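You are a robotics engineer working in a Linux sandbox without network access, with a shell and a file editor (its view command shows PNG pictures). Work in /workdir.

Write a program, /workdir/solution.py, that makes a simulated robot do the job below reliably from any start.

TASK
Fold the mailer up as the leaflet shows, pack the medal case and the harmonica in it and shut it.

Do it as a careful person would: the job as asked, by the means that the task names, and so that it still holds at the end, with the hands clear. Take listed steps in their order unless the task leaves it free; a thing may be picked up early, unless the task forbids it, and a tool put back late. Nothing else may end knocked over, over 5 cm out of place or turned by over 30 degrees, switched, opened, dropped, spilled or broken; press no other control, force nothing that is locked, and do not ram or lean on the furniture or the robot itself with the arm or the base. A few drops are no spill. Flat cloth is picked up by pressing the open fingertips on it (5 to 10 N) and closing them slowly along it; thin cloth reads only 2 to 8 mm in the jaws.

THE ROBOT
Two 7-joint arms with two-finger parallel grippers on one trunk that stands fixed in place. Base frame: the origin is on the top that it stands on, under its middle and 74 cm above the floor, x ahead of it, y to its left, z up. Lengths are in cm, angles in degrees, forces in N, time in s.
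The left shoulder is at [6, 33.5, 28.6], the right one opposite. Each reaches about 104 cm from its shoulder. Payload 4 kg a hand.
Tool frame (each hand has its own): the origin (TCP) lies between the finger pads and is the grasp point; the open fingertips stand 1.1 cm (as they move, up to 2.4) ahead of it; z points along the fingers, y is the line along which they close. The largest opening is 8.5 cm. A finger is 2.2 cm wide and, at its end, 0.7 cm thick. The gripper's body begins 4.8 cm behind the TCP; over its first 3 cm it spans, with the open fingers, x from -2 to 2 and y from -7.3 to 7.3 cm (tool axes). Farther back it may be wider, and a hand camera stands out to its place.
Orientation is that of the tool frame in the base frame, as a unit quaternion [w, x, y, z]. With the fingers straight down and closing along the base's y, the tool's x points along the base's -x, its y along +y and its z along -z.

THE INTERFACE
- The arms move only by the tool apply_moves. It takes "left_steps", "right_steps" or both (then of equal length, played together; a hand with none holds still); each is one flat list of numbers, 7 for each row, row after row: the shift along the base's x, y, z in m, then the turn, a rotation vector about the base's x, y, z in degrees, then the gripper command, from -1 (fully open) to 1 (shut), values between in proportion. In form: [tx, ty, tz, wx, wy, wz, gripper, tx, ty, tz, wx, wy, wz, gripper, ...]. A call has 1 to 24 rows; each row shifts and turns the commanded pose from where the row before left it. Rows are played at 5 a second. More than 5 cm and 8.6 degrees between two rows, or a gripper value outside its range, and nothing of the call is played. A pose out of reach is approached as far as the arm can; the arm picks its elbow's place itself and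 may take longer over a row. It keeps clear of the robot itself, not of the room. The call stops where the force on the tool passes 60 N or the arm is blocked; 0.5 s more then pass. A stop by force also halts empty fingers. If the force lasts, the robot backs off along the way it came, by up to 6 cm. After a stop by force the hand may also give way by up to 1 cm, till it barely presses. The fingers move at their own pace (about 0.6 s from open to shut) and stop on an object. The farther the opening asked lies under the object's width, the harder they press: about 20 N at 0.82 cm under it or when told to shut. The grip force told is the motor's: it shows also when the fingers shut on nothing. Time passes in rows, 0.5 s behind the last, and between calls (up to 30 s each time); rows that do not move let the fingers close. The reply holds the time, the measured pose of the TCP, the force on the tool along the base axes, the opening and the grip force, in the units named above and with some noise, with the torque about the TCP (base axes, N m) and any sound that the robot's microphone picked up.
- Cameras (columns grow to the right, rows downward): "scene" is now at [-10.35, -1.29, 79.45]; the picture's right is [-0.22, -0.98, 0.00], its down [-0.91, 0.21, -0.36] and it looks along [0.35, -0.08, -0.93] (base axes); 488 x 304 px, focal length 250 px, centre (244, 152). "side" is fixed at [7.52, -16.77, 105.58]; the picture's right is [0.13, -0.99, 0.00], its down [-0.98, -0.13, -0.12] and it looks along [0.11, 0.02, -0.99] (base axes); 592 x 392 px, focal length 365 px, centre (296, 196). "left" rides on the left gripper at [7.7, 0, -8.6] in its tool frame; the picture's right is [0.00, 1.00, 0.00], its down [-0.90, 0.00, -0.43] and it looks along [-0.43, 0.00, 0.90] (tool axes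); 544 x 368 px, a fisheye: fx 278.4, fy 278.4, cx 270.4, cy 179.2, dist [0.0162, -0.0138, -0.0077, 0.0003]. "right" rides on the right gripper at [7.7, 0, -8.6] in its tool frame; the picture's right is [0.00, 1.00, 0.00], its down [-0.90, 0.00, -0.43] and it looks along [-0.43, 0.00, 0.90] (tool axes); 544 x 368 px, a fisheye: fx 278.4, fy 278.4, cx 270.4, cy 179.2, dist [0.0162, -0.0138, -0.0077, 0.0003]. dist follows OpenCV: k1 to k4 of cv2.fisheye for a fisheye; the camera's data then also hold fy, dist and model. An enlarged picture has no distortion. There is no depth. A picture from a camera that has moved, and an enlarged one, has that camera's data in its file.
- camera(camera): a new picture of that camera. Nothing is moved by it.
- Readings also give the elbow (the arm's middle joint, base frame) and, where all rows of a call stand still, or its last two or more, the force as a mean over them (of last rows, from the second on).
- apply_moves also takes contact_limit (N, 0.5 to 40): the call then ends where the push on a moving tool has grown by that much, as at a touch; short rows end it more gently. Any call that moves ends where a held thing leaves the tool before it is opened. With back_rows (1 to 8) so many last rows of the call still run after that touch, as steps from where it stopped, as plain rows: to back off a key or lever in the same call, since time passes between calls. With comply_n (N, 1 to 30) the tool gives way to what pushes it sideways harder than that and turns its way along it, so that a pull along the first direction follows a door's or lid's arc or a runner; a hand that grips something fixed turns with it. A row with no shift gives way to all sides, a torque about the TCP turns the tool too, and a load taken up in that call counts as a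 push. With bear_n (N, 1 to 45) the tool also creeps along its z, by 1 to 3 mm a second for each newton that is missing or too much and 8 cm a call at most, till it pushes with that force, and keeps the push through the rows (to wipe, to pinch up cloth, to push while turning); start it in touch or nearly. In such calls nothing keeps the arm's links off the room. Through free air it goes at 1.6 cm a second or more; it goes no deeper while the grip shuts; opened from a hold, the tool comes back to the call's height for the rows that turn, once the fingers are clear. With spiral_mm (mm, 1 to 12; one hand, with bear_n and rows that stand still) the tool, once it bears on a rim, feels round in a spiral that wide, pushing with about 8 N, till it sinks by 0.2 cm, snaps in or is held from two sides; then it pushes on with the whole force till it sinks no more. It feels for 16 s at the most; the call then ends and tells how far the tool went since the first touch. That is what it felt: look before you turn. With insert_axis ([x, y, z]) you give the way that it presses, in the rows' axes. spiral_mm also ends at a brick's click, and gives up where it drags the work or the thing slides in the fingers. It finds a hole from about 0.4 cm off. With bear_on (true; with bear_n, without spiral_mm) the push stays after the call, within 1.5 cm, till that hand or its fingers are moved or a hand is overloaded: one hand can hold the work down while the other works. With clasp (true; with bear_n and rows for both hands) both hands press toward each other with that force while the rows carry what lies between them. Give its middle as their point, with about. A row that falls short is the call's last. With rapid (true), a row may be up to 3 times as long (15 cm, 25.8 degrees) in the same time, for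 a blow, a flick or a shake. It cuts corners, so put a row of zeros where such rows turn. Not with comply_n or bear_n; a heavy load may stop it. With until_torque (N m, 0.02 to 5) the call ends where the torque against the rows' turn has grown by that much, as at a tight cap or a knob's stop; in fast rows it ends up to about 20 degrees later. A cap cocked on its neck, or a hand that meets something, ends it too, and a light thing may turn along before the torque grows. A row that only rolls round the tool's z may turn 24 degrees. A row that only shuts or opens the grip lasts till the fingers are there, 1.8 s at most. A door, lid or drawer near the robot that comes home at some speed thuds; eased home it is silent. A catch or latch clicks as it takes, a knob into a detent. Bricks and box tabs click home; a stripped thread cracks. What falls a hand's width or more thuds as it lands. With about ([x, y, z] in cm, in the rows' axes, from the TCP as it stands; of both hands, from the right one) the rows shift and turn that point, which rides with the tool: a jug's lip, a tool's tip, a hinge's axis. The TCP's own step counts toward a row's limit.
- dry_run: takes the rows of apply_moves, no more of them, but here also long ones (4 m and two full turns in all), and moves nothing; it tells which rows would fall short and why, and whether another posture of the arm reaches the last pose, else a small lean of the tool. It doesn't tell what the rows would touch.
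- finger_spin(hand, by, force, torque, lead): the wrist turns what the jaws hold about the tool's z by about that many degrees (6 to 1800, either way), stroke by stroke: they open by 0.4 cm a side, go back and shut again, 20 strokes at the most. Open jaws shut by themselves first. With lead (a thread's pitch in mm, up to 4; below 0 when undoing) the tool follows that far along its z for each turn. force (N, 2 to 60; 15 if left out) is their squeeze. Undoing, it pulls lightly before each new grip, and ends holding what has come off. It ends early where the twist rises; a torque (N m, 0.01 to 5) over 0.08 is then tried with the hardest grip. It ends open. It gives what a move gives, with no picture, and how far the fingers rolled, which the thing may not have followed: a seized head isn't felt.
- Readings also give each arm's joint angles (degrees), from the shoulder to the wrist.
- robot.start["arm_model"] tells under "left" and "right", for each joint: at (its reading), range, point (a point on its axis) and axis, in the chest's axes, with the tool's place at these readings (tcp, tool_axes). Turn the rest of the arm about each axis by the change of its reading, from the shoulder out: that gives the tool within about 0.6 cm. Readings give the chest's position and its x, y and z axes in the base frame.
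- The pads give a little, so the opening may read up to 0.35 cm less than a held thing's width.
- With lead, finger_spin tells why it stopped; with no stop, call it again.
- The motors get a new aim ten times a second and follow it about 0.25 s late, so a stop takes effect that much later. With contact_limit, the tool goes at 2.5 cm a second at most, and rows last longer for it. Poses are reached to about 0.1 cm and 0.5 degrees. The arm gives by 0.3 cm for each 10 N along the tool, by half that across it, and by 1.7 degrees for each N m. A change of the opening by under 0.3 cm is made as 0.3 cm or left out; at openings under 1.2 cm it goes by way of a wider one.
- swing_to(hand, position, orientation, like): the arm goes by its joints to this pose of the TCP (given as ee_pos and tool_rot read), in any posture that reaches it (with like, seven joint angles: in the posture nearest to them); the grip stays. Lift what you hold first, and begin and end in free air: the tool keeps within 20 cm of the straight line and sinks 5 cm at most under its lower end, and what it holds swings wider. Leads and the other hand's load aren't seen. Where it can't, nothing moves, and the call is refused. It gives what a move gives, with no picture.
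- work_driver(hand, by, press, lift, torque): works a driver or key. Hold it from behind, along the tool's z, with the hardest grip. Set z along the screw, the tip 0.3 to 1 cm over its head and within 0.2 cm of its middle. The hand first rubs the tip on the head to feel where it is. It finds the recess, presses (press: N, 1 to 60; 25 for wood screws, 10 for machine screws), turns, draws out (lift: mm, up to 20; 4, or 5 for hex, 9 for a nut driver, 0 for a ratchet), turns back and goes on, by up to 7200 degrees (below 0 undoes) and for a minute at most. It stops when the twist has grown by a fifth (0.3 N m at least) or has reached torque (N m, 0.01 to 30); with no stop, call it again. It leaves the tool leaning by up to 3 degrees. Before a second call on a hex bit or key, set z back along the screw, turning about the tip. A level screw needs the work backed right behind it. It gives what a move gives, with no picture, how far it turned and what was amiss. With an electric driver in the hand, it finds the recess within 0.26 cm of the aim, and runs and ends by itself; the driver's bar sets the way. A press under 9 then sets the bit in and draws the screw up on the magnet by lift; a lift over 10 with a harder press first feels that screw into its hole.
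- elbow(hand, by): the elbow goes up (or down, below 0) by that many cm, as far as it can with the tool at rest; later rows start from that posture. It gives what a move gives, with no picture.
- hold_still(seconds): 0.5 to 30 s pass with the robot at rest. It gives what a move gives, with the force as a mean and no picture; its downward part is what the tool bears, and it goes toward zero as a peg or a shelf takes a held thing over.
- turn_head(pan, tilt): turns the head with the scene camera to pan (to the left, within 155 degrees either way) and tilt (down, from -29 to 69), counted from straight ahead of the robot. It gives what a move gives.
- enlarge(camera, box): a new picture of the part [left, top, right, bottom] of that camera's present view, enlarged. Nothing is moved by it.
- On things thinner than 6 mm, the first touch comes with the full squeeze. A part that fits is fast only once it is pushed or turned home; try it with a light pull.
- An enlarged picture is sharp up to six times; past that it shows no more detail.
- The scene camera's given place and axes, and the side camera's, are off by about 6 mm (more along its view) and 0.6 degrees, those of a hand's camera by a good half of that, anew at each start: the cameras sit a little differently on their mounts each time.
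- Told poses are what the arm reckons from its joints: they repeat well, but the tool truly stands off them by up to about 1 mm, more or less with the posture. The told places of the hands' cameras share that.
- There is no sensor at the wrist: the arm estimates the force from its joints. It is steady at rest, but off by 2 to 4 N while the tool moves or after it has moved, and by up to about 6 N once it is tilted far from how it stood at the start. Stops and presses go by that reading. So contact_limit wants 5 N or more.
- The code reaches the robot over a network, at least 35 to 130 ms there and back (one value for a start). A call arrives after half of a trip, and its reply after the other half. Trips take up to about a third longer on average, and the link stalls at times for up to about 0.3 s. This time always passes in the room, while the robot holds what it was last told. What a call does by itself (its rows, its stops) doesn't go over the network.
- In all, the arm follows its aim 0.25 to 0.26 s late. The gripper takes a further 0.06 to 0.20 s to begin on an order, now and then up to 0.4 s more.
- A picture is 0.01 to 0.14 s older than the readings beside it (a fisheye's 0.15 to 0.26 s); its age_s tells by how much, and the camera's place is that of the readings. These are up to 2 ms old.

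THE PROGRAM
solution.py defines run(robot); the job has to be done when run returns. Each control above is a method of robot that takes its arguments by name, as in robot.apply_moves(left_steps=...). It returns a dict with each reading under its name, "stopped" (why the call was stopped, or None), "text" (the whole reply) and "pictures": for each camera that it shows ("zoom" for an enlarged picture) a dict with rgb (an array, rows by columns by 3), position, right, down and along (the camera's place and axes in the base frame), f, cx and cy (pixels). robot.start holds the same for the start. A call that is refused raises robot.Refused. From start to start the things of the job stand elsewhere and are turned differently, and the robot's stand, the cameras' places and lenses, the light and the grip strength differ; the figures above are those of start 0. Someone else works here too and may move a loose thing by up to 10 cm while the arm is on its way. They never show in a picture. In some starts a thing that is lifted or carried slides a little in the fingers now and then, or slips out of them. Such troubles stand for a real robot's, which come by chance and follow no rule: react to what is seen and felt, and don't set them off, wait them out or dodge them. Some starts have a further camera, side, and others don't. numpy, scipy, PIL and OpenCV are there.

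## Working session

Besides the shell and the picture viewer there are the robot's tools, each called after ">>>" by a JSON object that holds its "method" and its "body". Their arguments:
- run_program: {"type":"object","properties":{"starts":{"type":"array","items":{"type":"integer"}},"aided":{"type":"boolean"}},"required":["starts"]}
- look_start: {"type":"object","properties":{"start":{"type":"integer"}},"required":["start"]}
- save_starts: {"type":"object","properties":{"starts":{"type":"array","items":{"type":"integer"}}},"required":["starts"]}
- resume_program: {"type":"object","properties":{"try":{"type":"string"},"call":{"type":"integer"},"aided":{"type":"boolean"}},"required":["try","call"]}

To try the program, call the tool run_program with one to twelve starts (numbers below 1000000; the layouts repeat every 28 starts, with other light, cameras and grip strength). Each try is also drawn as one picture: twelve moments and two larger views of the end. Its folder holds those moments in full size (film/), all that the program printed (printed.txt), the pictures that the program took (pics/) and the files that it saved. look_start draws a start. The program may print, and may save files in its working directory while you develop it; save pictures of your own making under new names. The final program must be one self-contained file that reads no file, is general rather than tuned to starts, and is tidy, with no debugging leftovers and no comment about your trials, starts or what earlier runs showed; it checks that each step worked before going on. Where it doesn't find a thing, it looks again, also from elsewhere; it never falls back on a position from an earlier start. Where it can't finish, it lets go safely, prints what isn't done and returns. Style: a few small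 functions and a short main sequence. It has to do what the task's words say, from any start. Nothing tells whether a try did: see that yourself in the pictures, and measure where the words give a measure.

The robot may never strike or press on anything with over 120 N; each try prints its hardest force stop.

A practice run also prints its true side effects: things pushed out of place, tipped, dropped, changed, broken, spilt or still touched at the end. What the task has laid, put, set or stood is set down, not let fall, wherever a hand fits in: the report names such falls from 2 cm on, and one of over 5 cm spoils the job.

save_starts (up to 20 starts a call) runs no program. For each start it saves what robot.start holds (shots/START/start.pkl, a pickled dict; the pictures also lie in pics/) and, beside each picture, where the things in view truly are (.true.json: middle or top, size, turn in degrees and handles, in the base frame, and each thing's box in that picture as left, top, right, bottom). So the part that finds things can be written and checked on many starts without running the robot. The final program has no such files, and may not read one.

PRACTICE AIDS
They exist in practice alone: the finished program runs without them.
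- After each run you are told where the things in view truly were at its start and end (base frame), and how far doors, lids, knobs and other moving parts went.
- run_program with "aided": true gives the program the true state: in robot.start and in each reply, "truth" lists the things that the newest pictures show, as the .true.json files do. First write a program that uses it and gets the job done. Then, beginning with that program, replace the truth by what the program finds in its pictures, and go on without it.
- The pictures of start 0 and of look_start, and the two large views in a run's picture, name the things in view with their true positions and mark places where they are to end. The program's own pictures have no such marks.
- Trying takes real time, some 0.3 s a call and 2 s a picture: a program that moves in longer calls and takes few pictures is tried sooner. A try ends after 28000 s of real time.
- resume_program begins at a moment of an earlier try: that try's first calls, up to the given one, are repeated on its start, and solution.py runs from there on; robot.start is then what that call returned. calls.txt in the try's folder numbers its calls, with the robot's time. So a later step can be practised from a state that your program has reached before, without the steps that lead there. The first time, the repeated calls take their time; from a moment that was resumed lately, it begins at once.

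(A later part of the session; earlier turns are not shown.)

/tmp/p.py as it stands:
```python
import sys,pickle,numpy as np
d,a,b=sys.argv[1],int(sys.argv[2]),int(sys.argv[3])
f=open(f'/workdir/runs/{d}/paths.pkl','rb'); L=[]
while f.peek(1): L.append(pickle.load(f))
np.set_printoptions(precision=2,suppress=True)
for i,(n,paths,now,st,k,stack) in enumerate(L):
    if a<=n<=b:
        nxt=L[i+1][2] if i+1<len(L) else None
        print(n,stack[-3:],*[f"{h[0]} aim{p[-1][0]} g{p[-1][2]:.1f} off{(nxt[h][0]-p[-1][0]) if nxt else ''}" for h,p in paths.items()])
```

```bash
cd /workdir; dev/sm 12 230 | grep -v "EYE!"
```

```text
== 120_start98
CAL err(0.17,0.03,-0.0) 
  ! RETRY the lid cannot be lifted
CAL err(0.19,-0.07,-0.4) 
  ! RETRY the left side's tabs do not click home
  ! RETRY the left side's tabs do not click home
Trouble: the left side's tabs do not click home ['run', 'do_job', 'g', 'build_sides', 'g', 'build_side', 'tries']
== 120_start99
CAL err(0.02,-0.09,0.4) 
#496 t1170 close_box D=92 TF=88 box=(21.5,-0.1,-1.0,0)
DONE 1170.4 cpu 162.3
== 120_start100
CAL err(0.08,0.16,0.3) 
#484 t1148 close_box D=91 TF=88 box=(21.8,0.0,0.0,0)
DONE 1148.1 cpu 160.4
== 120_start102
CAL err(-0.07,-0.14,0.0) 
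#366 t899 SEES scene False meda (28.4,-48.1,-0) err(-0.02,0.01,0.5) z1.0 tilt0
  ! RETRY the medal case is not packed
#395 t948 SEES scene False meda (5.7,-63.8,63) err(-22.74,-15.68,64.0) z1.0 tilt0
  ! RETRY the medal case is not packed
#423 t996 SEES scene False meda (5.6,-63.8,63) err(-22.81,-15.68,64.0) z1.0 tilt0
  ! RETRY the medal case is not packed
#450 t1042 SEES scene False meda (5.5,-63.7,62) err(-22.86,-15.62,63.1) z1.0 tilt0
  ! RETRY the medal case is not packed
#479 t1091 SEES scene False meda (5.6,-63.8,63) err(-22.80,-15.68,64.0) z1.0 tilt0
Trouble: the medal case is not packed ['run', 'do_job', 'g', 'put_in', 'tries']
== 120_start105
#50 t84 SEES right False meda (11.1,-14.6,7) err(-8.45,16.95,28.0) z1.0 tilt0
  ! RETRY the medal case is not put aside
  ! RETRY the medal case is not put aside
CAL err(0.01,0.01,-0.0) 
#398 t=934 r[16.8, -10.8, 0.4] F[-2, -1, -2] g0.9 j37,34,-20,140,10,11,101 sw12 e25,-20,64 stopped in row 1 (right hand): FORCE at 60 N ; th
#543 t1237 close_box D=92 TF=88
DONE 1237.4 cpu 171.9
== 120_start107
  ! RETRY the way of the right hand is blocked
  ! reach again right ['g', 'drag_to', 'rest']
CAL err(0.08,-0.01,-0.3) 
#403 t959 SEES scene False harm (15.7,61.3,126) err(1.01,1.98,11.5) z1.0 tilt0
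  ! RETRY the harmonica is not packed
#433 t1010 SEES scene False harm (8.0,62.8,115) err(-0.03,-0.16,1.0) z1.0 tilt0
  ! RETRY the harmonica is not packed
#463 t=1060 l[11.5, 57.5, 10.0] F[1, 1, 1] g1.4 j-50,12,32,137,-11,34,-4 sw-7 e12,40,70 heard: thud stopped in row 6 (left hand): the held thing left the tool; the commanded pose is now the measured one
#470 t1069 SEES scene False harm (7.7,63.3,114) err(-2.21,3.80,9.5) z1.0 tilt0
  ! RETRY the harmonica is not packed
#500 t=1119 l[12.8, 55.2, 10.1] F[1, -1, 0] g1.4 j-37,13,42,137,-14,38,3 sw-10 e14,40,69 heard: thud stopped in row 6 (left hand): the held thing left the tool; the commanded pose is now the measured one
#507 t1127 SEES scene False harm (9.7,59.8,104) err(-1.07,3.02,11.5) z1.0 tilt0
  ! RETRY the harmonica is not packed
#622 t1388 close_box D=91 RIW=87 TF=88 harm=(19.9,0.1,3.2,-91.0,0)
DONE 1387.5 cpu 192.1
== 120_start108
CAL err(0.08,0.09,0.3) 
#358 t887 SEES scene False meda (24.8,-62.3,175) err(-0.05,0.40,-0.0) z1.0 tilt0
  ! RETRY the medal case is not packed
#512 t1230 close_box D=92 TF=88 box=(21.5,-0.1,0.0,0) harm=(19.8,0.0,3.2,92.0,0)
DONE 1230.4 cpu 162.0
== 120_start109
#61 t=109 l[14.7, 30.5, 6.1] F[0, -4, 0] g5.8 j76,41,21,138,2,45,-159 sw-13 e13,6,60 left hand OOR: row 19 (row 19: the arm would meet the robot's body; short by 0.9 cm and 0.0 degrees)
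#64 t=111 l[14.7, 30.5, 6.1] F[0, -3, 0] g5.8 j76,41,21,138,2,45,-159 sw-12 e13,6,60 left hand OOR: row 1 (row 1: the arm would meet the robot's body; short by 1.1 cm and 1.0 degrees)
#65 t=113 l[14.8, 30.7, 5.1] F[0, -3, 1] g5.8 j63,41,4,138,14,44,-175 sw-2 e19,8,60 left hand OOR: row 3 (row 3: the arm would meet the robot's body; short by 0.5 cm and 0.0 degrees)
#66 t=114 l[14.8, 30.8, 5.9] F[-1, -2, -1] g5.8 j63,40,4,138,14,46,-175 sw-2 e19,9,61 left hand OOR: row 2 (row 2: the arm would meet the robot's body; short by 0.6 cm and 0.0 degrees)
  ! dry left [15.  31.3  1.3] would fall short: row 18, 19 (row 18: the arm would meet the robot's body; short by 0.3 cm and 0.0 degrees; an
  ! dry left [15.  31.3  1.4] would fall short: row 19 (row 19: the arm would meet the robot's body; short by 3.4 cm and 0.0 degrees; anothe
#78 t=138 l[15.0, 31.3, 9.1] F[0, -2, 0] g5.8 j62,37,3,136,14,55,-175 sw-1 e18,11,62 left hand OOR: row 17 (row 17: the arm would meet the robot's body; short by 3.6 cm and 0.0 degrees)
  ! RETRY the way of the left hand is blocked
  ! RETRY the harmonica is not put aside
CAL err(-0.05,0.09,0.1) 
#437 t1042 SEES scene False harm (13.1,-53.3,60) err(0.24,0.52,0.5) z1.0 tilt0
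  ! RETRY the harmonica is not packed
#470 t=1103 r[21.9, -32.6, 10.3] F[0, 1, 2] g1.4 j13,11,5,139,4,44,-1 sw-1 e14,-32,70 heard: thud stopped in row 5 (right hand): the held thing left the tool; the commanded pose is now the measured one
  ! stretch right 23.0
#477 t1118 SEES scene False harm (12.5,-53.6,59) err(-10.12,-19.32,48.0) z1.0 tilt0
  ! RETRY the harmonica is not packed
#514 t1184 SEES right False harm (24.0,-40.0,0) err(0.60,0.00,1.0) z1.0 tilt0
#540 t1228 SEES right False harm (23.2,-40.0,-2) err(-0.17,-0.02,-1.0) z1.0 tilt0
#545 t1234 SEES scene False harm (23.2,-40.0,-2) err(-0.17,-0.02,-1.0) z1.0 tilt0
  ! RETRY the harmonica is not packed
#576 t=1289 r[18.8, -24.6, 10.2] F[2, -2, 3] g1.4 j18,14,-35,139,19,46,3 sw10 e16,-31,70 heard: thud stopped in row 9 (right hand): the held thing left the tool; the commanded pose is now the measured one
  ! stretch right 24.0
#583 t1300 SEES scene False harm (25.9,-39.8,179) err(7.32,-10.16,-49.0) z1.0 tilt0
  ! RETRY the harmonica is not packed
#726 t1612 close_box D=91 RIW=91 TF=88
DONE 1612.1 cpu 204.3
== 120_start110
#1 t=1 l[54.1, -2.9, 38.4] F[1, 0, 1] g8.5 j36,50,-1,12,1,118,143 sw8 e32,14,56 r[8.0, -67.7, 40.1] F[-2, 0, -1] g8.5 j-79,4,9,83,-1,93,-92 sw0 e6,-36,70 left hand OOR: row 3 (row 3: joint 6 at its end (1 is at the shoulder); shor
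CAL err(-0.16,0.10,0.4) 
#364 t878 SEES scene False meda (19.4,-50.4,2) err(-1.63,-3.31,-21.0) z1.0 tilt0
  ! RETRY the medal case is not packed
#517 t1191 close_box D=92 TF=88
DONE 1190.7 cpu 163.7
== 120_start115
CAL err(0.08,-0.03,0.7) 
  ! RETRY the lid cannot be lifted
CAL err(0.02,0.08,0.3) 
#571 t1373 SEES scene False harm (15.9,-48.3,152) err(0.30,-0.47,2.5) z1.0 tilt0
  ! RETRY the harmonica is not packed
#686 t1634 close_box D=92 TF=88 meda=(22.0,-0.3,1.3,0.0,0)
DONE 1633.8 cpu 247.9
== 120_start123
CAL err(0.10,0.16,-0.1) 
  ! RETRY the lid cannot be lifted
CAL err(0.14,0.19,-0.3) 
  ! RETRY the left side's tabs do not click home
  ! RETRY the left side's tabs do not click home
Trouble: the left side's tabs do not click home ['run', 'do_job', 'g', 'build_sides', 'g', 'build_side', 'tries']
== 120_start125
#1 t=2 l[54.1, -3.5, 37.9] F[-1, 0, -2] g8.5 j37,51,-1,10,1,119,143 sw8 e32,14,55 r[43.5, -61.3, 40.0] F[0, 0, 0] g8.5 j-28,22,17,60,-6,98,-138 sw-8 e20,-41,68 left hand OOR: row 4 (row 4: joint 6 at its end (1 is at the shoulder)
CAL err(0.09,-0.03,-0.2) 
#139 t=290 l[13.2, 27.7, 9.3] F[-1, 1, -2] g8.5 j39,22,-2,142,2,45,128 sw2 e18,24,68 left hand OOR: row 11 (row 11: the arm would meet the robot's body; short by 1.1 cm and 7.0 degrees)
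  ! RETRY the way of the left hand is blocked
  ! RETRY the lid cannot be lifted
CAL err(0.02,0.04,0.2) 
#518 t1298 SEES scene False meda (3.4,65.4,-6) err(0.26,0.01,0.0) z1.0 tilt0
  ! RETRY the medal case is not packed
  ! RETRY the right wing is not folded
  ! RETRY the right wing is not folded
Trouble: the right wing is not folded ['run', 'do_job', 'g', 'close_box', 'g', 'fold_wing', 'tries']
```

```bash
cd /workdir; for s in 102 108 110 125 115; do echo == $s; grep -E "SEES|FIND|RETRY.*(pack|aside)|packing_grip|put_in |thud|touch" runs/120_start$s/log.txt | grep -v EYE | cut -c1-170 | head -24; done
```

```text
== 102
#21 t47 FIND meda (16.7,-7.9,168) err(0.28,-0.74,-0.5) z1.0 tilt0
#21 t47 FIND harm (15.2,59.4,147) err(-0.44,0.29,-2.0) z1.0 tilt0
#29 t71 SEES right True meda (16.8,-7.3,167) err(0.40,-0.06,-1.0) z1.0 tilt0
#43 t93 SEES right True meda (27.8,-48.3,-1) err(-0.61,-0.28,-1.0) z1.0 tilt0
#48 t99 packing_grip meda=(28.4,-48.0,1.0,0.0,0)
#50 t99 packing_grip 
#352 t879 packing_grip 
#357 t888 SEES right True meda (28.4,-48.1,-0) err(-0.02,-0.09,-0.5) z1.0 tilt0
#366 t899 SEES scene False meda (28.4,-48.1,-0) err(-0.02,0.01,0.5) z1.0 tilt0
#382 t930 FIND meda (4.9,-63.7,98) err(-23.48,-15.62,-81.1) z1.0 tilt0
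  ! RETRY the medal case is not packed
#385 t930 packing_grip meda=(28.4,-48.1,1.0,-1.0,0)
#390 t941 SEES right True meda (5.7,-63.8,63) err(-22.74,-15.68,64.0) z1.0 tilt0
#395 t948 SEES scene False meda (5.7,-63.8,63) err(-22.74,-15.68,64.0) z1.0 tilt0
#410 t977 FIND meda (4.9,-63.7,98) err(-23.48,-15.62,-81.1) z1.0 tilt0
  ! RETRY the medal case is not packed
#413 t977 packing_grip 
#418 t989 SEES right True meda (5.6,-63.8,63) err(-22.81,-15.68,64.0) z1.0 tilt0
#423 t996 SEES scene False meda (5.6,-63.8,63) err(-22.81,-15.68,64.0) z1.0 tilt0
#437 t1024 FIND meda (4.9,-63.7,98) err(-23.48,-15.62,-81.1) z1.0 tilt0
  ! RETRY the medal case is not packed
#440 t1024 packing_grip 
#445 t1034 SEES right True meda (5.5,-63.7,62) err(-22.86,-15.62,63.1) z1.0 tilt0
#450 t1042 SEES scene False meda (5.5,-63.7,62) err(-22.86,-15.62,63.1) z1.0 tilt0
== 108
#21 t48 FIND meda (29.4,-12.3,122) err(0.49,-0.34,1.5) z1.0 tilt0
#21 t48 FIND harm (14.6,59.8,140) err(-0.98,0.58,0.5) z1.0 tilt0
#29 t70 SEES right True meda (28.9,-11.8,120) err(-0.03,0.18,0.0) z1.0 tilt0
#43 t92 SEES right True meda (17.9,-57.6,0) err(0.08,0.30,0.5) z1.0 tilt0
#48 t97 packing_grip meda=(17.8,-57.9,1.0,-180.0,0)
#50 t97 packing_grip 
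#348 t872 packing_grip 
#353 t882 SEES right True meda (24.8,-62.3,175) err(-0.05,0.40,-0.0) z1.0 tilt0
#358 t887 SEES scene False meda (24.8,-62.3,175) err(-0.05,0.40,-0.0) z1.0 tilt0
#374 t918 FIND meda (24.6,-62.6,174) err(-0.26,0.09,-1.0) z1.0 tilt0
  ! RETRY the medal case is not packed
#377 t918 packing_grip meda=(24.9,-62.7,1.0,175.0,0)
#382 t934 SEES right True meda (24.9,-62.5,175) err(-0.05,0.15,-0.0) z1.0 tilt0
#401 t972 SEES right True meda (21.9,0.2,-1) err(0.30,-0.02,-1.0) z8.7 tilt4
#410 t989 SEES scene True meda (21.8,0.3,-1) err(0.15,0.08,-1.0) z1.3 tilt0
#412 t989 put_in meda=(21.6,0.2,1.3,180.0,0)
#414 t989 packing_grip 
#419 t1004 SEES left True harm (15.2,59.4,140) err(-0.45,0.18,0.5) z1.0 tilt0
#436 t1031 SEES left True harm (19.6,0.5,91) err(-0.07,-0.09,0.6) z8.3 tilt0
#445 t1046 SEES scene True harm (19.7,0.4,92) err(0.04,0.06,0.5) z3.2 tilt0
#447 t1046 put_in box=(21.4,0.0,0.0,0) meda=(21.8,0.1,1.3,180.0,0) harm=(19.7,0.3,3.2,91.0,0)
== 110
#22 t48 FIND meda (19.1,-50.6,2) err(-0.30,-0.22,0.0) z1.0 tilt0
#22 t48 FIND harm (16.1,26.9,38) err(-0.46,0.00,0.5) z1.0 tilt0
#25 t48 packing_grip 
#37 t72 SEES right True harm (16.6,27.3,37) err(0.00,0.40,-1.0) z1.0 tilt0
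#53 t96 SEES right True harm (26.1,-38.1,0) err(0.36,0.14,-1.0) z1.0 tilt0
#58 t101 packing_grip harm=(25.7,-38.2,1.0,1.0,0)
#346 t850 packing_grip 
#351 t859 SEES right True meda (19.4,-50.4,2) err(-0.03,-0.01,0.0) z1.0 tilt0
#364 t878 SEES scene False meda (19.4,-50.4,2) err(-1.63,-3.31,-21.0) z1.0 tilt0
#380 t908 FIND meda (20.6,-47.5,23) err(-0.36,-0.41,0.0) z1.0 tilt0
  ! RETRY the medal case is not packed
#383 t908 packing_grip meda=(21.0,-47.1,1.0,23.0,0)
#388 t918 SEES right True meda (20.9,-47.2,24) err(-0.11,-0.07,0.5) z1.0 tilt0
#405 t945 SEES right True meda (21.8,0.1,1) err(0.05,-0.01,2.0) z8.3 tilt7
#407 t=949 r[22.0, 0.3, 1.5] F[-2, 1, 0] g5.2 j72,35,-3,125,40,22,67 sw3 e14,-10,63 stopped in row 8 (right hand): touch's line, as far along as the tool got
#414 t962 SEES scene True meda (21.8,0.2,0) err(-0.11,0.11,0.0) z1.3 tilt0
#416 t962 put_in meda=(21.9,0.1,1.3,-180.0,0)
#418 t962 packing_grip 
#423 t973 SEES right True harm (26.2,-38.2,0) err(0.49,0.02,-0.5) z1.0 tilt0
#440 t996 SEES right True harm (19.5,-0.4,88) err(-0.34,-0.03,-1.5) z8.1 tilt1
#449 t1010 SEES scene True harm (19.9,0.2,91) err(-0.23,0.03,2.0) z3.2 tilt0
#451 t1010 put_in D=9 box=(22.0,0.1,-1.0,0) meda=(22.3,0.2,1.3,179.0,0) harm=(20.1,0.2,3.2,89.0,0)
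== 125
#19 t47 FIND meda (16.7,7.8,24) err(0.47,-0.59,0.0) z1.0 tilt0
#19 t47 FIND harm (17.1,-40.0,107) err(-0.76,-2.17,-2.0) z1.0 tilt0
#27 t72 SEES left True meda (16.5,8.6,25) err(0.32,0.21,1.0) z1.0 tilt0
#41 t96 SEES left True meda (9.9,60.0,1) err(0.31,0.00,1.0) z1.0 tilt0
#46 t100 packing_grip meda=(9.6,60.0,1.0,0.0,0)
#53 t109 SEES right True harm (17.9,-38.6,110) err(0.04,-0.79,0.5) z1.0 tilt0
#67 t127 SEES right True harm (14.6,-49.4,59) err(0.29,0.07,-1.0) z1.0 tilt0
#72 t132 packing_grip harm=(14.3,-49.5,1.0,-120.0,0)
#508 t1286 packing_grip 
#513 t1293 SEES left True meda (3.4,65.4,-6) err(0.26,0.01,0.0) z1.0 tilt0
#518 t1298 SEES scene False meda (3.4,65.4,-6) err(0.26,0.01,0.0) z1.0 tilt0
#532 t1326 FIND meda (3.3,65.5,174) err(0.22,0.11,0.0) z1.0 tilt0
  ! RETRY the medal case is not packed
#535 t1326 packing_grip meda=(3.1,65.4,1.0,-6.0,0)
#540 t1339 SEES left True meda (3.0,65.4,174) err(-0.12,-0.01,0.0) z1.0 tilt0
#559 t1374 SEES left True meda (21.9,0.2,-2) err(0.11,0.04,-0.5) z8.7 tilt4
#568 t1391 SEES scene True meda (21.9,0.1,-1) err(0.02,0.03,0.4) z1.3 tilt0
#570 t1391 put_in meda=(21.9,0.1,1.3,-1.0,0)
#572 t1391 packing_grip 
#577 t1405 SEES right True harm (14.2,-49.8,60) err(-0.11,-0.33,-0.5) z1.0 tilt0
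#594 t1433 SEES right True harm (19.7,0.1,90) err(0.11,0.09,1.5) z7.8 tilt0
#603 t1448 SEES scene True harm (19.7,0.2,90) err(-0.10,0.05,1.5) z3.2 tilt0
#605 t1448 put_in harm=(19.8,0.2,3.2,89.0,0)
== 115
#19 t47 FIND meda (18.7,22.8,80) err(0.38,0.76,2.5) z1.0 tilt0
#19 t47 FIND harm (25.1,-42.6,136) err(-0.08,0.14,-0.5) z1.0 tilt0
#31 t72 SEES left True meda (18.6,22.4,78) err(0.26,0.36,0.0) z1.0 tilt0
#45 t98 SEES left True meda (25.9,44.2,90) err(-0.06,-0.38,0.5) z1.0 tilt0
#50 t103 packing_grip meda=(26.0,44.6,1.0,-90.0,0)
#57 t112 SEES right True harm (25.5,-43.1,134) err(0.25,-0.44,-1.5) z1.0 tilt0
#67 t=126 r[16.0, -48.0, 1.1] F[-1, 1, 0] g2.9 j-66,32,-7,140,2,23,28 sw5 e15,-54,64 stopped in row 7 (right hand): touch's line, as far along as the tool got
#71 t130 SEES right True harm (15.9,-48.3,147) err(0.34,-0.48,-3.4) z1.0 tilt0
#76 t136 packing_grip harm=(15.6,-47.8,1.0,-30.0,0)
#524 t1297 packing_grip 
#529 t1308 SEES left True meda (26.1,44.8,90) err(0.13,0.21,0.0) z1.0 tilt0
#548 t1340 SEES left True meda (22.4,0.1,-180) err(0.33,0.24,1.0) z8.7 tilt1
#557 t1357 SEES scene True meda (21.7,-0.3,-1) err(0.12,0.08,0.4) z1.3 tilt0
#559 t1357 put_in meda=(21.6,-0.4,1.3,-1.0,0)
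#561 t1357 packing_grip 
#566 t1368 SEES right True harm (15.9,-48.3,152) err(0.30,-0.47,2.5) z1.0 tilt0
#571 t1373 SEES scene False harm (15.9,-48.3,152) err(0.30,-0.47,2.5) z1.0 tilt0
#586 t1403 FIND harm (15.5,-47.8,150) err(-0.06,0.04,0.0) z1.0 tilt0
  ! RETRY the harmonica is not packed
#589 t1403 packing_grip  rF[-2,2,-3]g0.0
#594 t1413 SEES right True harm (16.0,-48.4,154) err(0.37,-0.60,4.0) z1.0 tilt0
#611 t1438 SEES right True harm (18.9,-0.6,79) err(-0.87,0.22,-10.0) z8.0 tilt1
#620 t1454 SEES scene True harm (20.7,-0.2,89) err(0.15,0.04,-0.0) z3.2 tilt0
#622 t1454 put_in BW=90 D=-2 box=(21.6,-0.1,-1.0,0) meda=(21.7,-0.4,1.3,-1.0,0) harm=(20.6,-0.2,3.2,89.0,0)
```

```bash
cd /workdir; for s in 107 109; do echo == $s; grep -E "SEES|FIND|RETRY.*(pack|aside)|packing_grip|put_in |thud|touch" runs/120_start$s/log.txt | grep -v EYE | cut -c1-150 | tail -42; done
```

```text
== 107
#19 t46 FIND meda (25.3,-12.4,157) err(-0.11,1.37,0.0) z1.0 tilt0
#19 t46 FIND harm (16.1,61.7,126) err(0.11,0.48,-0.5) z1.0 tilt0
#27 t68 SEES right True meda (25.8,-13.6,157) err(0.35,0.17,0.0) z1.0 tilt0
#41 t91 SEES right True meda (28.1,-47.9,0) err(-0.14,0.12,0.5) z1.0 tilt0
#46 t96 packing_grip meda=(28.2,-48.0,1.0,180.0,0)
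#48 t96 packing_grip 
#350 t872 packing_grip 
#355 t882 SEES right True meda (28.5,-47.8,0) err(0.32,0.21,0.5) z1.0 tilt0
#372 t909 SEES right True meda (22.4,-0.2,-2) err(-0.07,0.10,0.5) z8.8 tilt4
#381 t925 SEES scene True meda (22.4,-0.3,-2) err(0.14,-0.14,0.0) z1.3 tilt0
#383 t925 put_in box=(21.8,-0.1,-2.0,0) meda=(22.3,-0.2,1.3,-2.0,0)
#385 t925 packing_grip 
#390 t940 SEES left True harm (15.7,61.3,126) err(-0.29,0.08,-0.5) z1.0 tilt0
#403 t959 SEES scene False harm (15.7,61.3,126) err(1.01,1.98,11.5) z1.0 tilt0
#420 t990 FIND harm (14.7,59.2,116) err(-0.03,-0.12,1.0) z1.0 tilt0
  ! RETRY the harmonica is not packed
#423 t990 packing_grip harm=(14.7,59.3,1.0,115.0,0)
#428 t1002 SEES left True harm (8.0,62.8,115) err(-0.03,-0.16,1.0) z1.0 tilt0
#433 t1010 SEES scene False harm (8.0,62.8,115) err(-0.03,-0.16,1.0) z1.0 tilt0
#449 t1039 FIND harm (8.0,63.2,114) err(-0.03,0.17,0.0) z1.0 tilt0
  ! RETRY the harmonica is not packed
#452 t1039 packing_grip harm=(8.0,63.0,1.0,114.0,0)
#457 t1050 SEES left True harm (7.7,63.3,114) err(-0.31,0.30,-0.5) z1.0 tilt0
#463 t=1060 l[11.5, 57.5, 10.0] F[1, 1, 1] g1.4 j-50,12,32,137,-11,34,-4 sw-7 e12,40,70 heard: thud stopped in row 6 (left hand): the held thing left 
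#470 t1069 SEES scene False harm (7.7,63.3,114) err(-2.21,3.80,9.5) z1.0 tilt0
#486 t1099 FIND harm (9.9,59.6,104) err(-0.02,0.11,-0.5) z1.0 tilt0
  ! RETRY the harmonica is not packed
#489 t1099 packing_grip harm=(9.9,59.5,1.0,104.0,0)
#494 t1109 SEES left True harm (9.7,59.8,104) err(-0.17,0.32,-0.5) z1.0 tilt0
#500 t=1119 l[12.8, 55.2, 10.1] F[1, -1, 0] g1.4 j-37,13,42,137,-14,38,3 sw-10 e14,40,69 heard: thud stopped in row 6 (left hand): the held thing left
#507 t1127 SEES scene False harm (9.7,59.8,104) err(-1.07,3.02,11.5) z1.0 tilt0
#522 t1157 FIND harm (10.8,56.9,94) err(0.00,0.06,1.5) z1.0 tilt0
  ! RETRY the harmonica is not packed
#525 t1157 packing_grip harm=(10.8,56.8,1.0,92.0,0)
#530 t1167 SEES left True harm (10.7,57.4,92) err(-0.15,0.58,0.0) z1.0 tilt0
#547 t1195 SEES left True harm (20.7,-0.2,85) err(0.58,-0.55,-3.0) z8.3 tilt0
#556 t1210 SEES scene True harm (19.5,0.3,87) err(0.04,-0.10,0.0) z3.2 tilt0
#558 t1210 put_in FW=90 D=8 box=(21.7,-0.1,-2.0,0) meda=(22.2,-0.2,1.3,-2.0,0) harm=(19.5,0.4,3.2,-93.0,0)
== 109
#68 t116 SEES left True harm (14.4,33.7,103) err(-0.18,0.20,-1.0) z1.0 tilt0
#83 t146 SEES left True harm (14.4,33.8,104) err(-0.18,0.26,-0.5) z1.0 tilt0
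#97 t174 SEES left True harm (13.2,-54.0,60) err(0.30,-0.22,0.5) z1.0 tilt0
  ! RETRY the harmonica is not put aside
#104 t187 packing_grip harm=(12.9,-53.8,1.0,59.0,0)
#392 t970 packing_grip 
#397 t981 SEES right True meda (24.1,-42.0,0) err(0.03,-0.03,0.0) z1.0 tilt0
#414 t1009 SEES right True meda (21.8,0.3,1) err(0.13,0.28,0.6) z8.6 tilt4
#423 t1026 SEES scene True meda (21.8,-0.1,-1) err(0.06,0.08,0.0) z1.3 tilt0
#425 t1026 put_in RIW=91 meda=(21.7,-0.2,1.3,-1.0,0)
#427 t1026 packing_grip 
#432 t1037 SEES right True harm (13.1,-53.3,60) err(0.24,0.52,0.5) z1.0 tilt0
#437 t1042 SEES scene False harm (13.1,-53.3,60) err(0.24,0.52,0.5) z1.0 tilt0
#454 t1076 FIND harm (12.5,-53.6,56) err(-0.42,0.18,-3.5) z1.0 tilt0
  ! RETRY the harmonica is not packed
#457 t1076 packing_grip 
#462 t1088 SEES right True harm (12.5,-53.6,59) err(-0.42,0.18,-0.0) z1.0 tilt0
#470 t=1103 r[21.9, -32.6, 10.3] F[0, 1, 2] g1.4 j13,11,5,139,4,44,-1 sw-1 e14,-32,70 heard: thud stopped in row 5 (right hand): the held thing left t
#477 t1118 SEES scene False harm (12.5,-53.6,59) err(-10.12,-19.32,48.0) z1.0 tilt0
#492 t1149 FIND harm (22.6,-34.4,12) err(0.03,-0.12,1.0) z1.0 tilt0
  ! RETRY the harmonica is not packed
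#500 t1164 SEES right True harm (23.3,-33.8,6) err(0.71,0.46,-5.0) z1.0 tilt0
#514 t1184 SEES right False harm (24.0,-40.0,0) err(0.60,0.00,1.0) z1.0 tilt0
#533 t1220 FIND harm (23.2,-40.0,-2) err(-0.17,-0.02,-1.0) z1.0 tilt0
#535 t1220 packing_grip harm=(23.4,-40.0,1.0,179.0,0)
#540 t1228 SEES right False harm (23.2,-40.0,-2) err(-0.17,-0.02,-1.0) z1.0 tilt0
#545 t1234 SEES scene False harm (23.2,-40.0,-2) err(-0.17,-0.02,-1.0) z1.0 tilt0
#560 t1265 FIND harm (23.1,-40.0,-1) err(-0.32,-0.03,-0.4) z1.0 tilt0
  ! RETRY the harmonica is not packed
#563 t1265 packing_grip 
#568 t1275 SEES right True harm (25.9,-39.8,179) err(2.52,0.24,-0.0) z1.0 tilt0
#576 t=1289 r[18.8, -24.6, 10.2] F[2, -2, 3] g1.4 j18,14,-35,139,19,46,3 sw10 e16,-31,70 heard: thud stopped in row 9 (right hand): the held thing lef
#583 t1300 SEES scene False harm (25.9,-39.8,179) err(7.32,-10.16,-49.0) z1.0 tilt0
#598 t1330 FIND harm (18.4,-29.6,49) err(-0.18,-0.02,1.0) z1.0 tilt0
  ! RETRY the harmonica is not packed
#609 t1350 SEES right True harm (18.2,-29.6,49) err(-0.40,-0.05,1.0) z1.0 tilt0
#623 t1370 SEES right True harm (23.9,-39.7,30) err(-0.36,0.04,0.0) z1.0 tilt0
#628 t1379 packing_grip harm=(24.3,-39.7,1.0,-150.0,0)
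#633 t1386 SEES right True harm (25.9,-38.7,22) err(1.64,1.00,-7.9) z1.0 tilt0
#650 t1412 SEES right True harm (19.6,-1.3,90) err(0.09,0.31,1.5) z7.8 tilt0
#659 t1428 SEES scene True harm (19.4,-0.2,89) err(-0.06,0.12,0.4) z3.2 tilt0
#661 t1428 put_in FW=90 D=9 box=(21.8,0.2,-3.0,0) meda=(22.2,0.1,1.3,-3.0,0) harm=(19.5,-0.3,3.2,-91.0,0) rF[0,-1,3]g3.6
```

```bash
cd /workdir; for s in 98 123; do echo == $s; tail -16 runs/120_start$s/log.txt | cut -c1-250; python /tmp/p.py 120_start$s 0 999 | grep -A22 "raise_side" | tail -n +24 | head -26 | cut -c1-140; done
```

```text
== 98
#302 t778 EYE raise_walls x1 (23.2,3.1,13.3) err(0.16,-0.11,-0.7) back=87/87
#308 t794 raise_walls BW=87 FW=87 LBE=-11 LFE=-11 D=1 RBE=-11 RFE=-11 RIW=1 RWT=-1 TF=18 box=(22.9,3.2,14.0,0)
#328 t857 EYE build_side x1 (23.1,3.1,13.5) err(0.22,-0.11,-0.5) right back ear=94/90
#341 t902 EYE build_side x1 (23.1,3.1,13.5) err(0.12,-0.07,-0.5) right front ear=95/91
#354 t941 EYE build_side x1 (23.1,3.3,13.5) err(0.18,-0.02,-0.5) right inner=29/26
#386 t=1004 r[24.8, -5.5, 8.6] F[0, 1, -1] g0.0 j46,20,-20,130,30,28,103 sw8 e16,-23,68 heard: click, click
#390 t1013 build_side BW=88 FW=88 LWT=1 D=0 RBE=90 RFE=90 RIW=98 ROW=90 RWT=81 box=(22.9,3.3,14.0,0)
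#407 t1052 hold_wall RIW=99 box=(21.4,-2.9,-15.0,0) rF[1,-3,30]g0.9
#409 t1056 EYE! build_side x1 (21.7,-2.9,-14.9) err(0.28,-0.03,0.1)
#421 t1101 EYE! build_side x1 (21.7,-2.8,-14.3) err(0.34,0.00,-0.3) lid=3/-1 left back ear=95/91
#422 t1101 EYE! build_side x1 (21.7,-2.8,-14.3) err(0.31,0.00,-0.3) lid=3/-1
#434 t1145 EYE build_side x1 (21.7,-2.7,-14.4) err(0.24,0.07,0.6) lid=3/-1 left front ear=97/93
#447 t1182 EYE build_side x1 (21.6,-3.0,-14.4) err(0.23,0.04,0.6) left inner=27/25
  ! RETRY the left side's tabs do not click home
  ! RETRY the left side's tabs do not click home
Trouble: the left side's tabs do not click home ['run', 'do_job', 'g', 'build_sides', 'g', 'build_side', 'tries']
380 ['work_wall', 'insist', 'go'] r aim[24.86 -5.58  0.67] g0.0 off[-0.03  0.07  0.46]
381 ['work_wall', 'insist', 'go'] r aim[24.86 -5.58  0.97] g3.4 off[ 0.04 -0.06 -0.1 ]
--
448 ['raise_side', 'reach', 'go'] l aim[24.   38.    5.14] g0.0 off[ 0.08 -0.02 -0.04]
450 ['raise_side', 'reach', 'go'] l aim[27.17 19.84  0.78] g0.0 off[-0.05 -0.01  0.03]
451 ['build_side', 'raise_side', 'go'] l aim[23.1   3.98  8.07] g2.7 off[ 0.01 -0.04  0.14]
453 ['work_wall', 'insist', 'go'] l aim[23.09  3.93  7.62] g2.8 off[ 0.04 -0.05  0.19]
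454 ['work_wall', 'insist', 'go'] l aim[23.05  3.76  7.07] g2.7 off[0.07 0.1  0.29]
455 ['work_wall', 'insist', 'go'] l aim[22.98  3.52  6.64] g2.5 off[0.02 0.03 0.27]
456 ['work_wall', 'insist', 'go'] l aim[22.93  3.33  6.64] g2.5 off[0.02 0.08 0.23]
457 ['work_wall', 'insist', 'go'] l aim[22.93  3.33  6.64] g2.5 off[0.02 0.06 0.21]
458 ['work_wall', 'insist', 'go'] l aim[22.93  3.33  6.64] g2.5 off[0.01 0.06 0.21]
459 ['work_wall', 'insist', 'go'] l aim[23.12  4.05  6.86] g2.5 off[0.01 0.03 0.04]
460 ['work_wall', 'insist', 'go'] l aim[23.74  6.47  6.92] g6.7 off[0.02 0.08 0.14]
461 ['work_wall', 'insist', 'go'] l aim[23.74  6.47  5.87] g6.7 off[0.01 0.04 0.1 ]
462 ['work_wall', 'insist', 'go'] l aim[23.32  4.83  6.07] g3.3 off[-0.01  0.07  0.03]
463 ['work_wall', 'insist', 'go'] l aim[23.51  5.55  6.29] g1.8 off[-0.05  0.06 -0.01]
464 ['roll_inner_wall', 'insist', 'go'] l aim[23.44  5.31  3.67] g2.2 off[0.05 0.02 0.1 ]
465 ['work_wall', 'insist', 'go'] l aim[23.39  5.12  1.07] g2.8 off[-0.05  0.04  0.07]
466 ['work_wall', 'insist', 'go'] l aim[23.53  5.65  1.07] g1.5 off[-0.06 -0.15  0.01]
467 ['work_wall', 'insist', 'go'] l aim[23.57  5.8   1.07] g0.8 off[-0.02 -0.02  0.03]
468 ['work_wall', 'insist', 'go'] l aim[23.57  5.8   1.07] g0.0 off[-0.05  0.08 -0.01]
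469 ['work_wall', 'insist', 'go'] l aim[23.57  5.8   1.07] g0.0 off[-0.05  0.07  0.  ]
470 ['work_wall', 'insist', 'go'] l aim[23.57  5.8   1.07] g0.0 off[-0.04  0.07  0.  ]
471 ['work_wall', 'insist', 'go'] l aim[23.57  5.8   1.07] g0.0 off[-0.04  0.07  0.  ]
472 ['work_wall', 'insist', 'go'] l aim[23.57  5.8   0.67] g0.0 off[-0.03  0.06  0.35]
== 123
#316 t787 raise_walls BW=86 FW=87 LBE=-10 LFE=-10 D=2 RBE=-10 RFE=-10 box=(22.8,2.8,14.0,0)
#336 t849 EYE build_side x1 (23.0,2.9,14.0) err(0.16,0.20,0.0) right back ear=95/93
#349 t894 EYE build_side x1 (23.1,3.0,14.7) err(0.17,0.11,-0.3) right front ear=97/94
#362 t933 EYE build_side x1 (23.0,3.1,14.6) err(0.16,0.12,-0.4) right inner=26/26
#393 t=989 r[24.8, -5.6, 8.7] F[0, -1, 0] g0.0 j38,21,-30,130,36,31,98 sw12 e18,-24,68 heard: click, click
#397 t998 build_side BW=88 FW=88 LDW=-7 LWT=1 D=0 RBE=90 RFE=90 RIW=99 ROW=90 RWT=81 box=(22.8,2.9,15.0,0)
#398 t998 EYE! build_sides x1 (23.0,3.1,14.7) err(0.19,0.22,-0.3) back=107/88 lid=-50/0
#412 t1038 EYE! hold_wall x1 (21.6,-2.7,-15.1) err(0.17,0.22,-0.1) back=126/88 lid=-53/0
#413 t1038 hold_wall RIW=98 RWT=83 box=(21.4,-2.9,-15.0,0) rF[2,-3,30]g0.9
#427 t1086 EYE! build_side x1 (21.6,-2.6,-14.5) err(0.23,0.21,0.5) back=87/91 lid=4/-1 left back ear=94/91
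#428 t1086 EYE! build_side x1 (21.6,-2.6,-14.7) err(0.23,0.17,0.3) lid=4/-1
#440 t1131 EYE build_side x1 (21.6,-2.6,-15.2) err(0.13,0.21,-0.2) lid=3/-1 left front ear=96/92
#453 t1168 EYE build_side x1 (21.6,-2.8,-15.3) err(0.16,0.19,-0.3) lid=3/-1 left inner=25/24
  ! RETRY the left side's tabs do not click home
  ! RETRY the left side's tabs do not click home
Trouble: the left side's tabs do not click home ['run', 'do_job', 'g', 'build_sides', 'g', 'build_side', 'tries']
388 ['work_wall', 'insist', 'go'] r aim[24.9  -5.67  0.97] g3.4 off[-0.09 -0.04  0.04]
389 ['work_wall', 'insist', 'go'] r aim[24.9  -5.67  0.97] g3.4 off[-0.09 -0.04  0.05]
--
454 ['raise_side', 'reach', 'go'] l aim[24.   38.    5.15] g0.0 off[-0.   -0.06  0.03]
456 ['raise_side', 'reach', 'go'] l aim[27.43 19.77  0.78] g0.0 off[-0.05 -0.01 -0.03]
457 ['build_side', 'raise_side', 'go'] l aim[23.08  3.99  8.07] g2.7 off[ 0.05  0.07 -0.01]
459 ['work_wall', 'insist', 'go'] l aim[23.06  3.94  7.62] g2.8 off[0.04 0.06 0.28]
460 ['work_wall', 'insist', 'go'] l aim[23.02  3.77  7.07] g2.7 off[0.02 0.   0.3 ]
461 ['work_wall', 'insist', 'go'] l aim[22.95  3.53  6.64] g2.5 off[ 0.01 -0.02  0.21]
462 ['work_wall', 'insist', 'go'] l aim[22.9   3.34  6.64] g2.5 off[-0.02 -0.03  0.19]
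463 ['work_wall', 'insist', 'go'] l aim[22.9   3.34  6.64] g2.5 off[-0.02 -0.04  0.19]
464 ['work_wall', 'insist', 'go'] l aim[22.9   3.34  6.64] g2.5 off[-0.03 -0.05  0.19]
465 ['work_wall', 'insist', 'go'] l aim[23.1   4.06  6.86] g2.5 off[-0.05 -0.01 -0.02]
466 ['work_wall', 'insist', 'go'] l aim[23.76  6.47  6.92] g6.7 off[ 0.01 -0.03 -0.06]
467 ['work_wall', 'insist', 'go'] l aim[23.76  6.47  5.87] g6.7 off[-0.01 -0.08 -0.1 ]
468 ['work_wall', 'insist', 'go'] l aim[23.31  4.83  6.07] g3.3 off[ 0.04  0.06 -0.14]
469 ['work_wall', 'insist', 'go'] l aim[23.51  5.55  6.29] g1.8 off[ 0.02 -0.01 -0.13]
470 ['roll_inner_wall', 'insist', 'go'] l aim[23.44  5.31  3.67] g2.2 off[ 0.12 -0.03 -0.  ]
471 ['work_wall', 'insist', 'go'] l aim[23.39  5.12  1.07] g2.8 off[ 0.03  0.06 -0.1 ]
472 ['work_wall', 'insist', 'go'] l aim[23.54  5.65  1.07] g1.5 off[ 0.02  0.06 -0.1 ]
473 ['work_wall', 'insist', 'go'] l aim[23.58  5.79  1.07] g0.8 off[ 0.06  0.17 -0.15]
474 ['work_wall', 'insist', 'go'] l aim[23.58  5.79  1.07] g0.0 off[ 0.07  0.18 -0.13]
475 ['work_wall', 'insist', 'go'] l aim[23.58  5.79  1.07] g0.0 off[ 0.08  0.17 -0.13]
476 ['work_wall', 'insist', 'go'] l aim[23.58  5.79  1.07] g0.0 off[ 0.09  0.17 -0.13]
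477 ['work_wall', 'insist', 'go'] l aim[23.58  5.79  1.07] g0.0 off[ 0.09  0.17 -0.13]
478 ['work_wall', 'insist', 'go'] l aim[23.58  5.79  0.67] g0.0 off[0.09 0.17 0.26]
```

```bash
cd /workdir; tail -14 runs/120_start125/log.txt | cut -c1-270; python /tmp/p.py 120_start125 605 999 | cut -c1-140
```

```text
#556 t1370 EYE! lower_into x1 (21.8,0.2,-0.9) err(0.26,0.09,0.1)
#559 t1374 SEES left True meda (21.9,0.2,-2) err(0.11,0.04,-0.5) z8.7 tilt4
#568 t1391 SEES scene True meda (21.9,0.1,-1) err(0.02,0.03,0.4) z1.3 tilt0
#570 t1391 put_in meda=(21.9,0.1,1.3,-1.0,0)
#572 t1391 packing_grip 
#577 t1405 SEES right True harm (14.2,-49.8,60) err(-0.11,-0.33,-0.5) z1.0 tilt0
#594 t1433 SEES right True harm (19.7,0.1,90) err(0.11,0.09,1.5) z7.8 tilt0
#603 t1448 SEES scene True harm (19.7,0.2,90) err(-0.10,0.05,1.5) z3.2 tilt0
#605 t1448 put_in harm=(19.8,0.2,3.2,89.0,0)
#616 t1473 hold_wall FW=90 RIW=94 box=(21.3,0.0,0.0,0) meda=(21.7,0.0,1.3,0.0,0) harm=(19.6,0.0,3.2,90.0,0) rF[-1,-2,27]g0.9
#625 t1502 fold_wing LDW=172 D=1 RIW=92 RWT=89 TF=17 box=(21.3,0.1,0.0,0) harm=(19.7,0.1,3.2,90.0,0) lF[0,-4,-6]g0.6
  ! RETRY the right wing is not folded
  ! RETRY the right wing is not folded
Trouble: the right wing is not folded ['run', 'do_job', 'g', 'close_box', 'g', 'fold_wing', 'tries']
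606 ['enter', 'reach', 'go'] r aim[ 24.   -38.    26.11] g3.4 off[ 0.01  0.05 -0.1 ]
608 ['enter', 'reach', 'go'] r aim[14.45 -8.69  9.  ] g3.4 off[-0.   -0.04  0.03]
609 ['take_wall', 'enter', 'go'] r aim[18.95 -8.77  0.9 ] g3.4 off[ 0.03 -0.11 -0.04]
610 ['hold_down', 'take_wall', 'go'] r aim[18.95 -8.77  0.9 ] g0.0 off[0.   0.01 0.01]
612 ['carry', 'insist', 'go'] r aim[19.  -9.   0.9] g0.0 off[-0.1  -0.01  0.03]
613 ['hold_wall', 'press', 'go'] r aim[18.9  -9.01  0.93] g0.0 off[ 0.02  0.02 -0.05]
617 ['hem_wing', 'glide', 'go'] l aim[24.46 30.08 20.  ] g0.0 off[-0.04 -0.01 -0.04]
620 ['hem_wing', 'glide', 'go'] l aim[29.04 24.08 18.04] g0.0 off[ 0.05 -0.05  0.  ]
621 ['fold_wing', 'hem_wing', 'go'] l aim[27.04  6.38 14.02] g2.4 off[-0.02  0.02  0.09]
622 ['hem_wing', 'insist', 'go'] l aim[26.89  6.38 14.02] g0.0 off[-0.03  0.04  0.06]
625 ['lift', 'insist', 'go'] r aim[18.95 -8.91  1.3 ] g0.0 off[-0.   -0.02 -0.6 ]
626 ['let_go_of_wall', 'insist', 'go'] r aim[18.96 -8.92  1.2 ] g3.0 off[-0.04 -0.11 -0.36]
627 ['leave', 'insist', 'go'] r aim[14.42 -9.03  9.  ] g3.0 off[-0.01 -0.05 -0.04]
628 ['rest', 'reach', 'go'] r aim[ 24.   -38.    26.12] g3.0 off[ 0.03 -0.03  0.09]
630 ['rest', 'reach', 'go'] r aim[ 14. -68.  22.] g3.0 off[-0.02 -0.01 13.67]
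632 ['hem_wing', 'glide', 'go'] r aim[ 24.46 -29.92  20.  ] g0.0 off[ 0.   -0.01 -0.01]
635 ['hem_wing', 'glide', 'go'] r aim[ 29.04 -23.92  18.04] g0.0 off[-0.05  0.03  0.03]
636 ['fold_wing', 'hem_wing', 'go'] r aim[27.04 -6.22 14.02] g2.4 off[-0.01 -0.   -0.01]
637 ['hem_wing', 'insist', 'go'] r aim[26.89 -6.22 14.02] g0.0 off[ 0.03 -0.02 -0.07]
638 ['let_go_of_wing', 'insist', 'go'] r aim[27.59 -6.22 14.03] g3.3 off[ 0.03 -0.02 -0.04]
639 ['let_go_of_wing', 'insist', 'go'] r aim[ 27.59 -13.92  14.03] g3.3 off[-0.01 -0.05 -0.05]
640 ['let_go_of_wing', 'glide', 'go'] r aim[ 14. -68.  22.] g0.0 off[-0.02  0.05 13.69]
643 ['hem_wing', 'glide', 'go'] r aim[ 24.46 -29.92  20.  ] g0.0 off[ 0.01  0.01 -0.12]
646 ['hem_wing', 'glide', 'go'] r aim[ 29.04 -23.92  18.04] g0.0 off[-0.05 -0.07  0.03]
647 ['fold_wing', 'hem_wing', 'go'] r aim[27.04 -6.22 14.02] g2.4 off[ 0.04 -0.01  0.04]
648 ['hem_wing', 'insist', 'go'] r aim[26.89 -6.22 14.02] g0.0 off[ 0.05 -0.02  0.02]
649 ['let_go_of_wing', 'insist', 'go'] r aim[27.59 -6.22 14.03] g3.3 off[ 0.07 -0.    0.02]
650 ['let_go_of_wing', 'insist', 'go'] r aim[ 27.59 -13.92  14.03] g3.3 off[ 0.03 -0.06  0.02]
651 ['let_go_of_wing', 'glide', 'go'] r aim[ 14. -68.  22.] g0.0 off[ 0.    0.   13.71]
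654 ['hem_wing', 'glide', 'go'] r aim[ 24.46 -29.92  20.  ] g0.0 off[-0.03  0.04 -0.05]
657 ['hem_wing', 'glide', 'go'] r aim[ 29.04 -23.92  18.04] g0.0 off[ 0.02 -0.02 -0.04]
658 ['fold_wing', 'hem_wing', 'go'] r aim[27.04 -6.22 14.02] g2.4 off[ 0.01 -0.01  0.05]
659 ['hem_wing', 'insist', 'go'] r aim[26.89 -6.22 14.02] g0.0 off[ 0.02 -0.05  0.04]
660 ['let_go_of_wing', 'insist', 'go'] r aim[27.59 -6.22 14.03] g3.3 off[0.   0.01 0.02]
661 ['let_go_of_wing', 'insist', 'go'] r aim[ 27.59 -13.92  14.03] g3.3 off[ 0.01 -0.04  0.03]
662 ['let_go_of_wing', 'glide', 'go'] r aim[ 14. -68.  22.] g0.0 off
```

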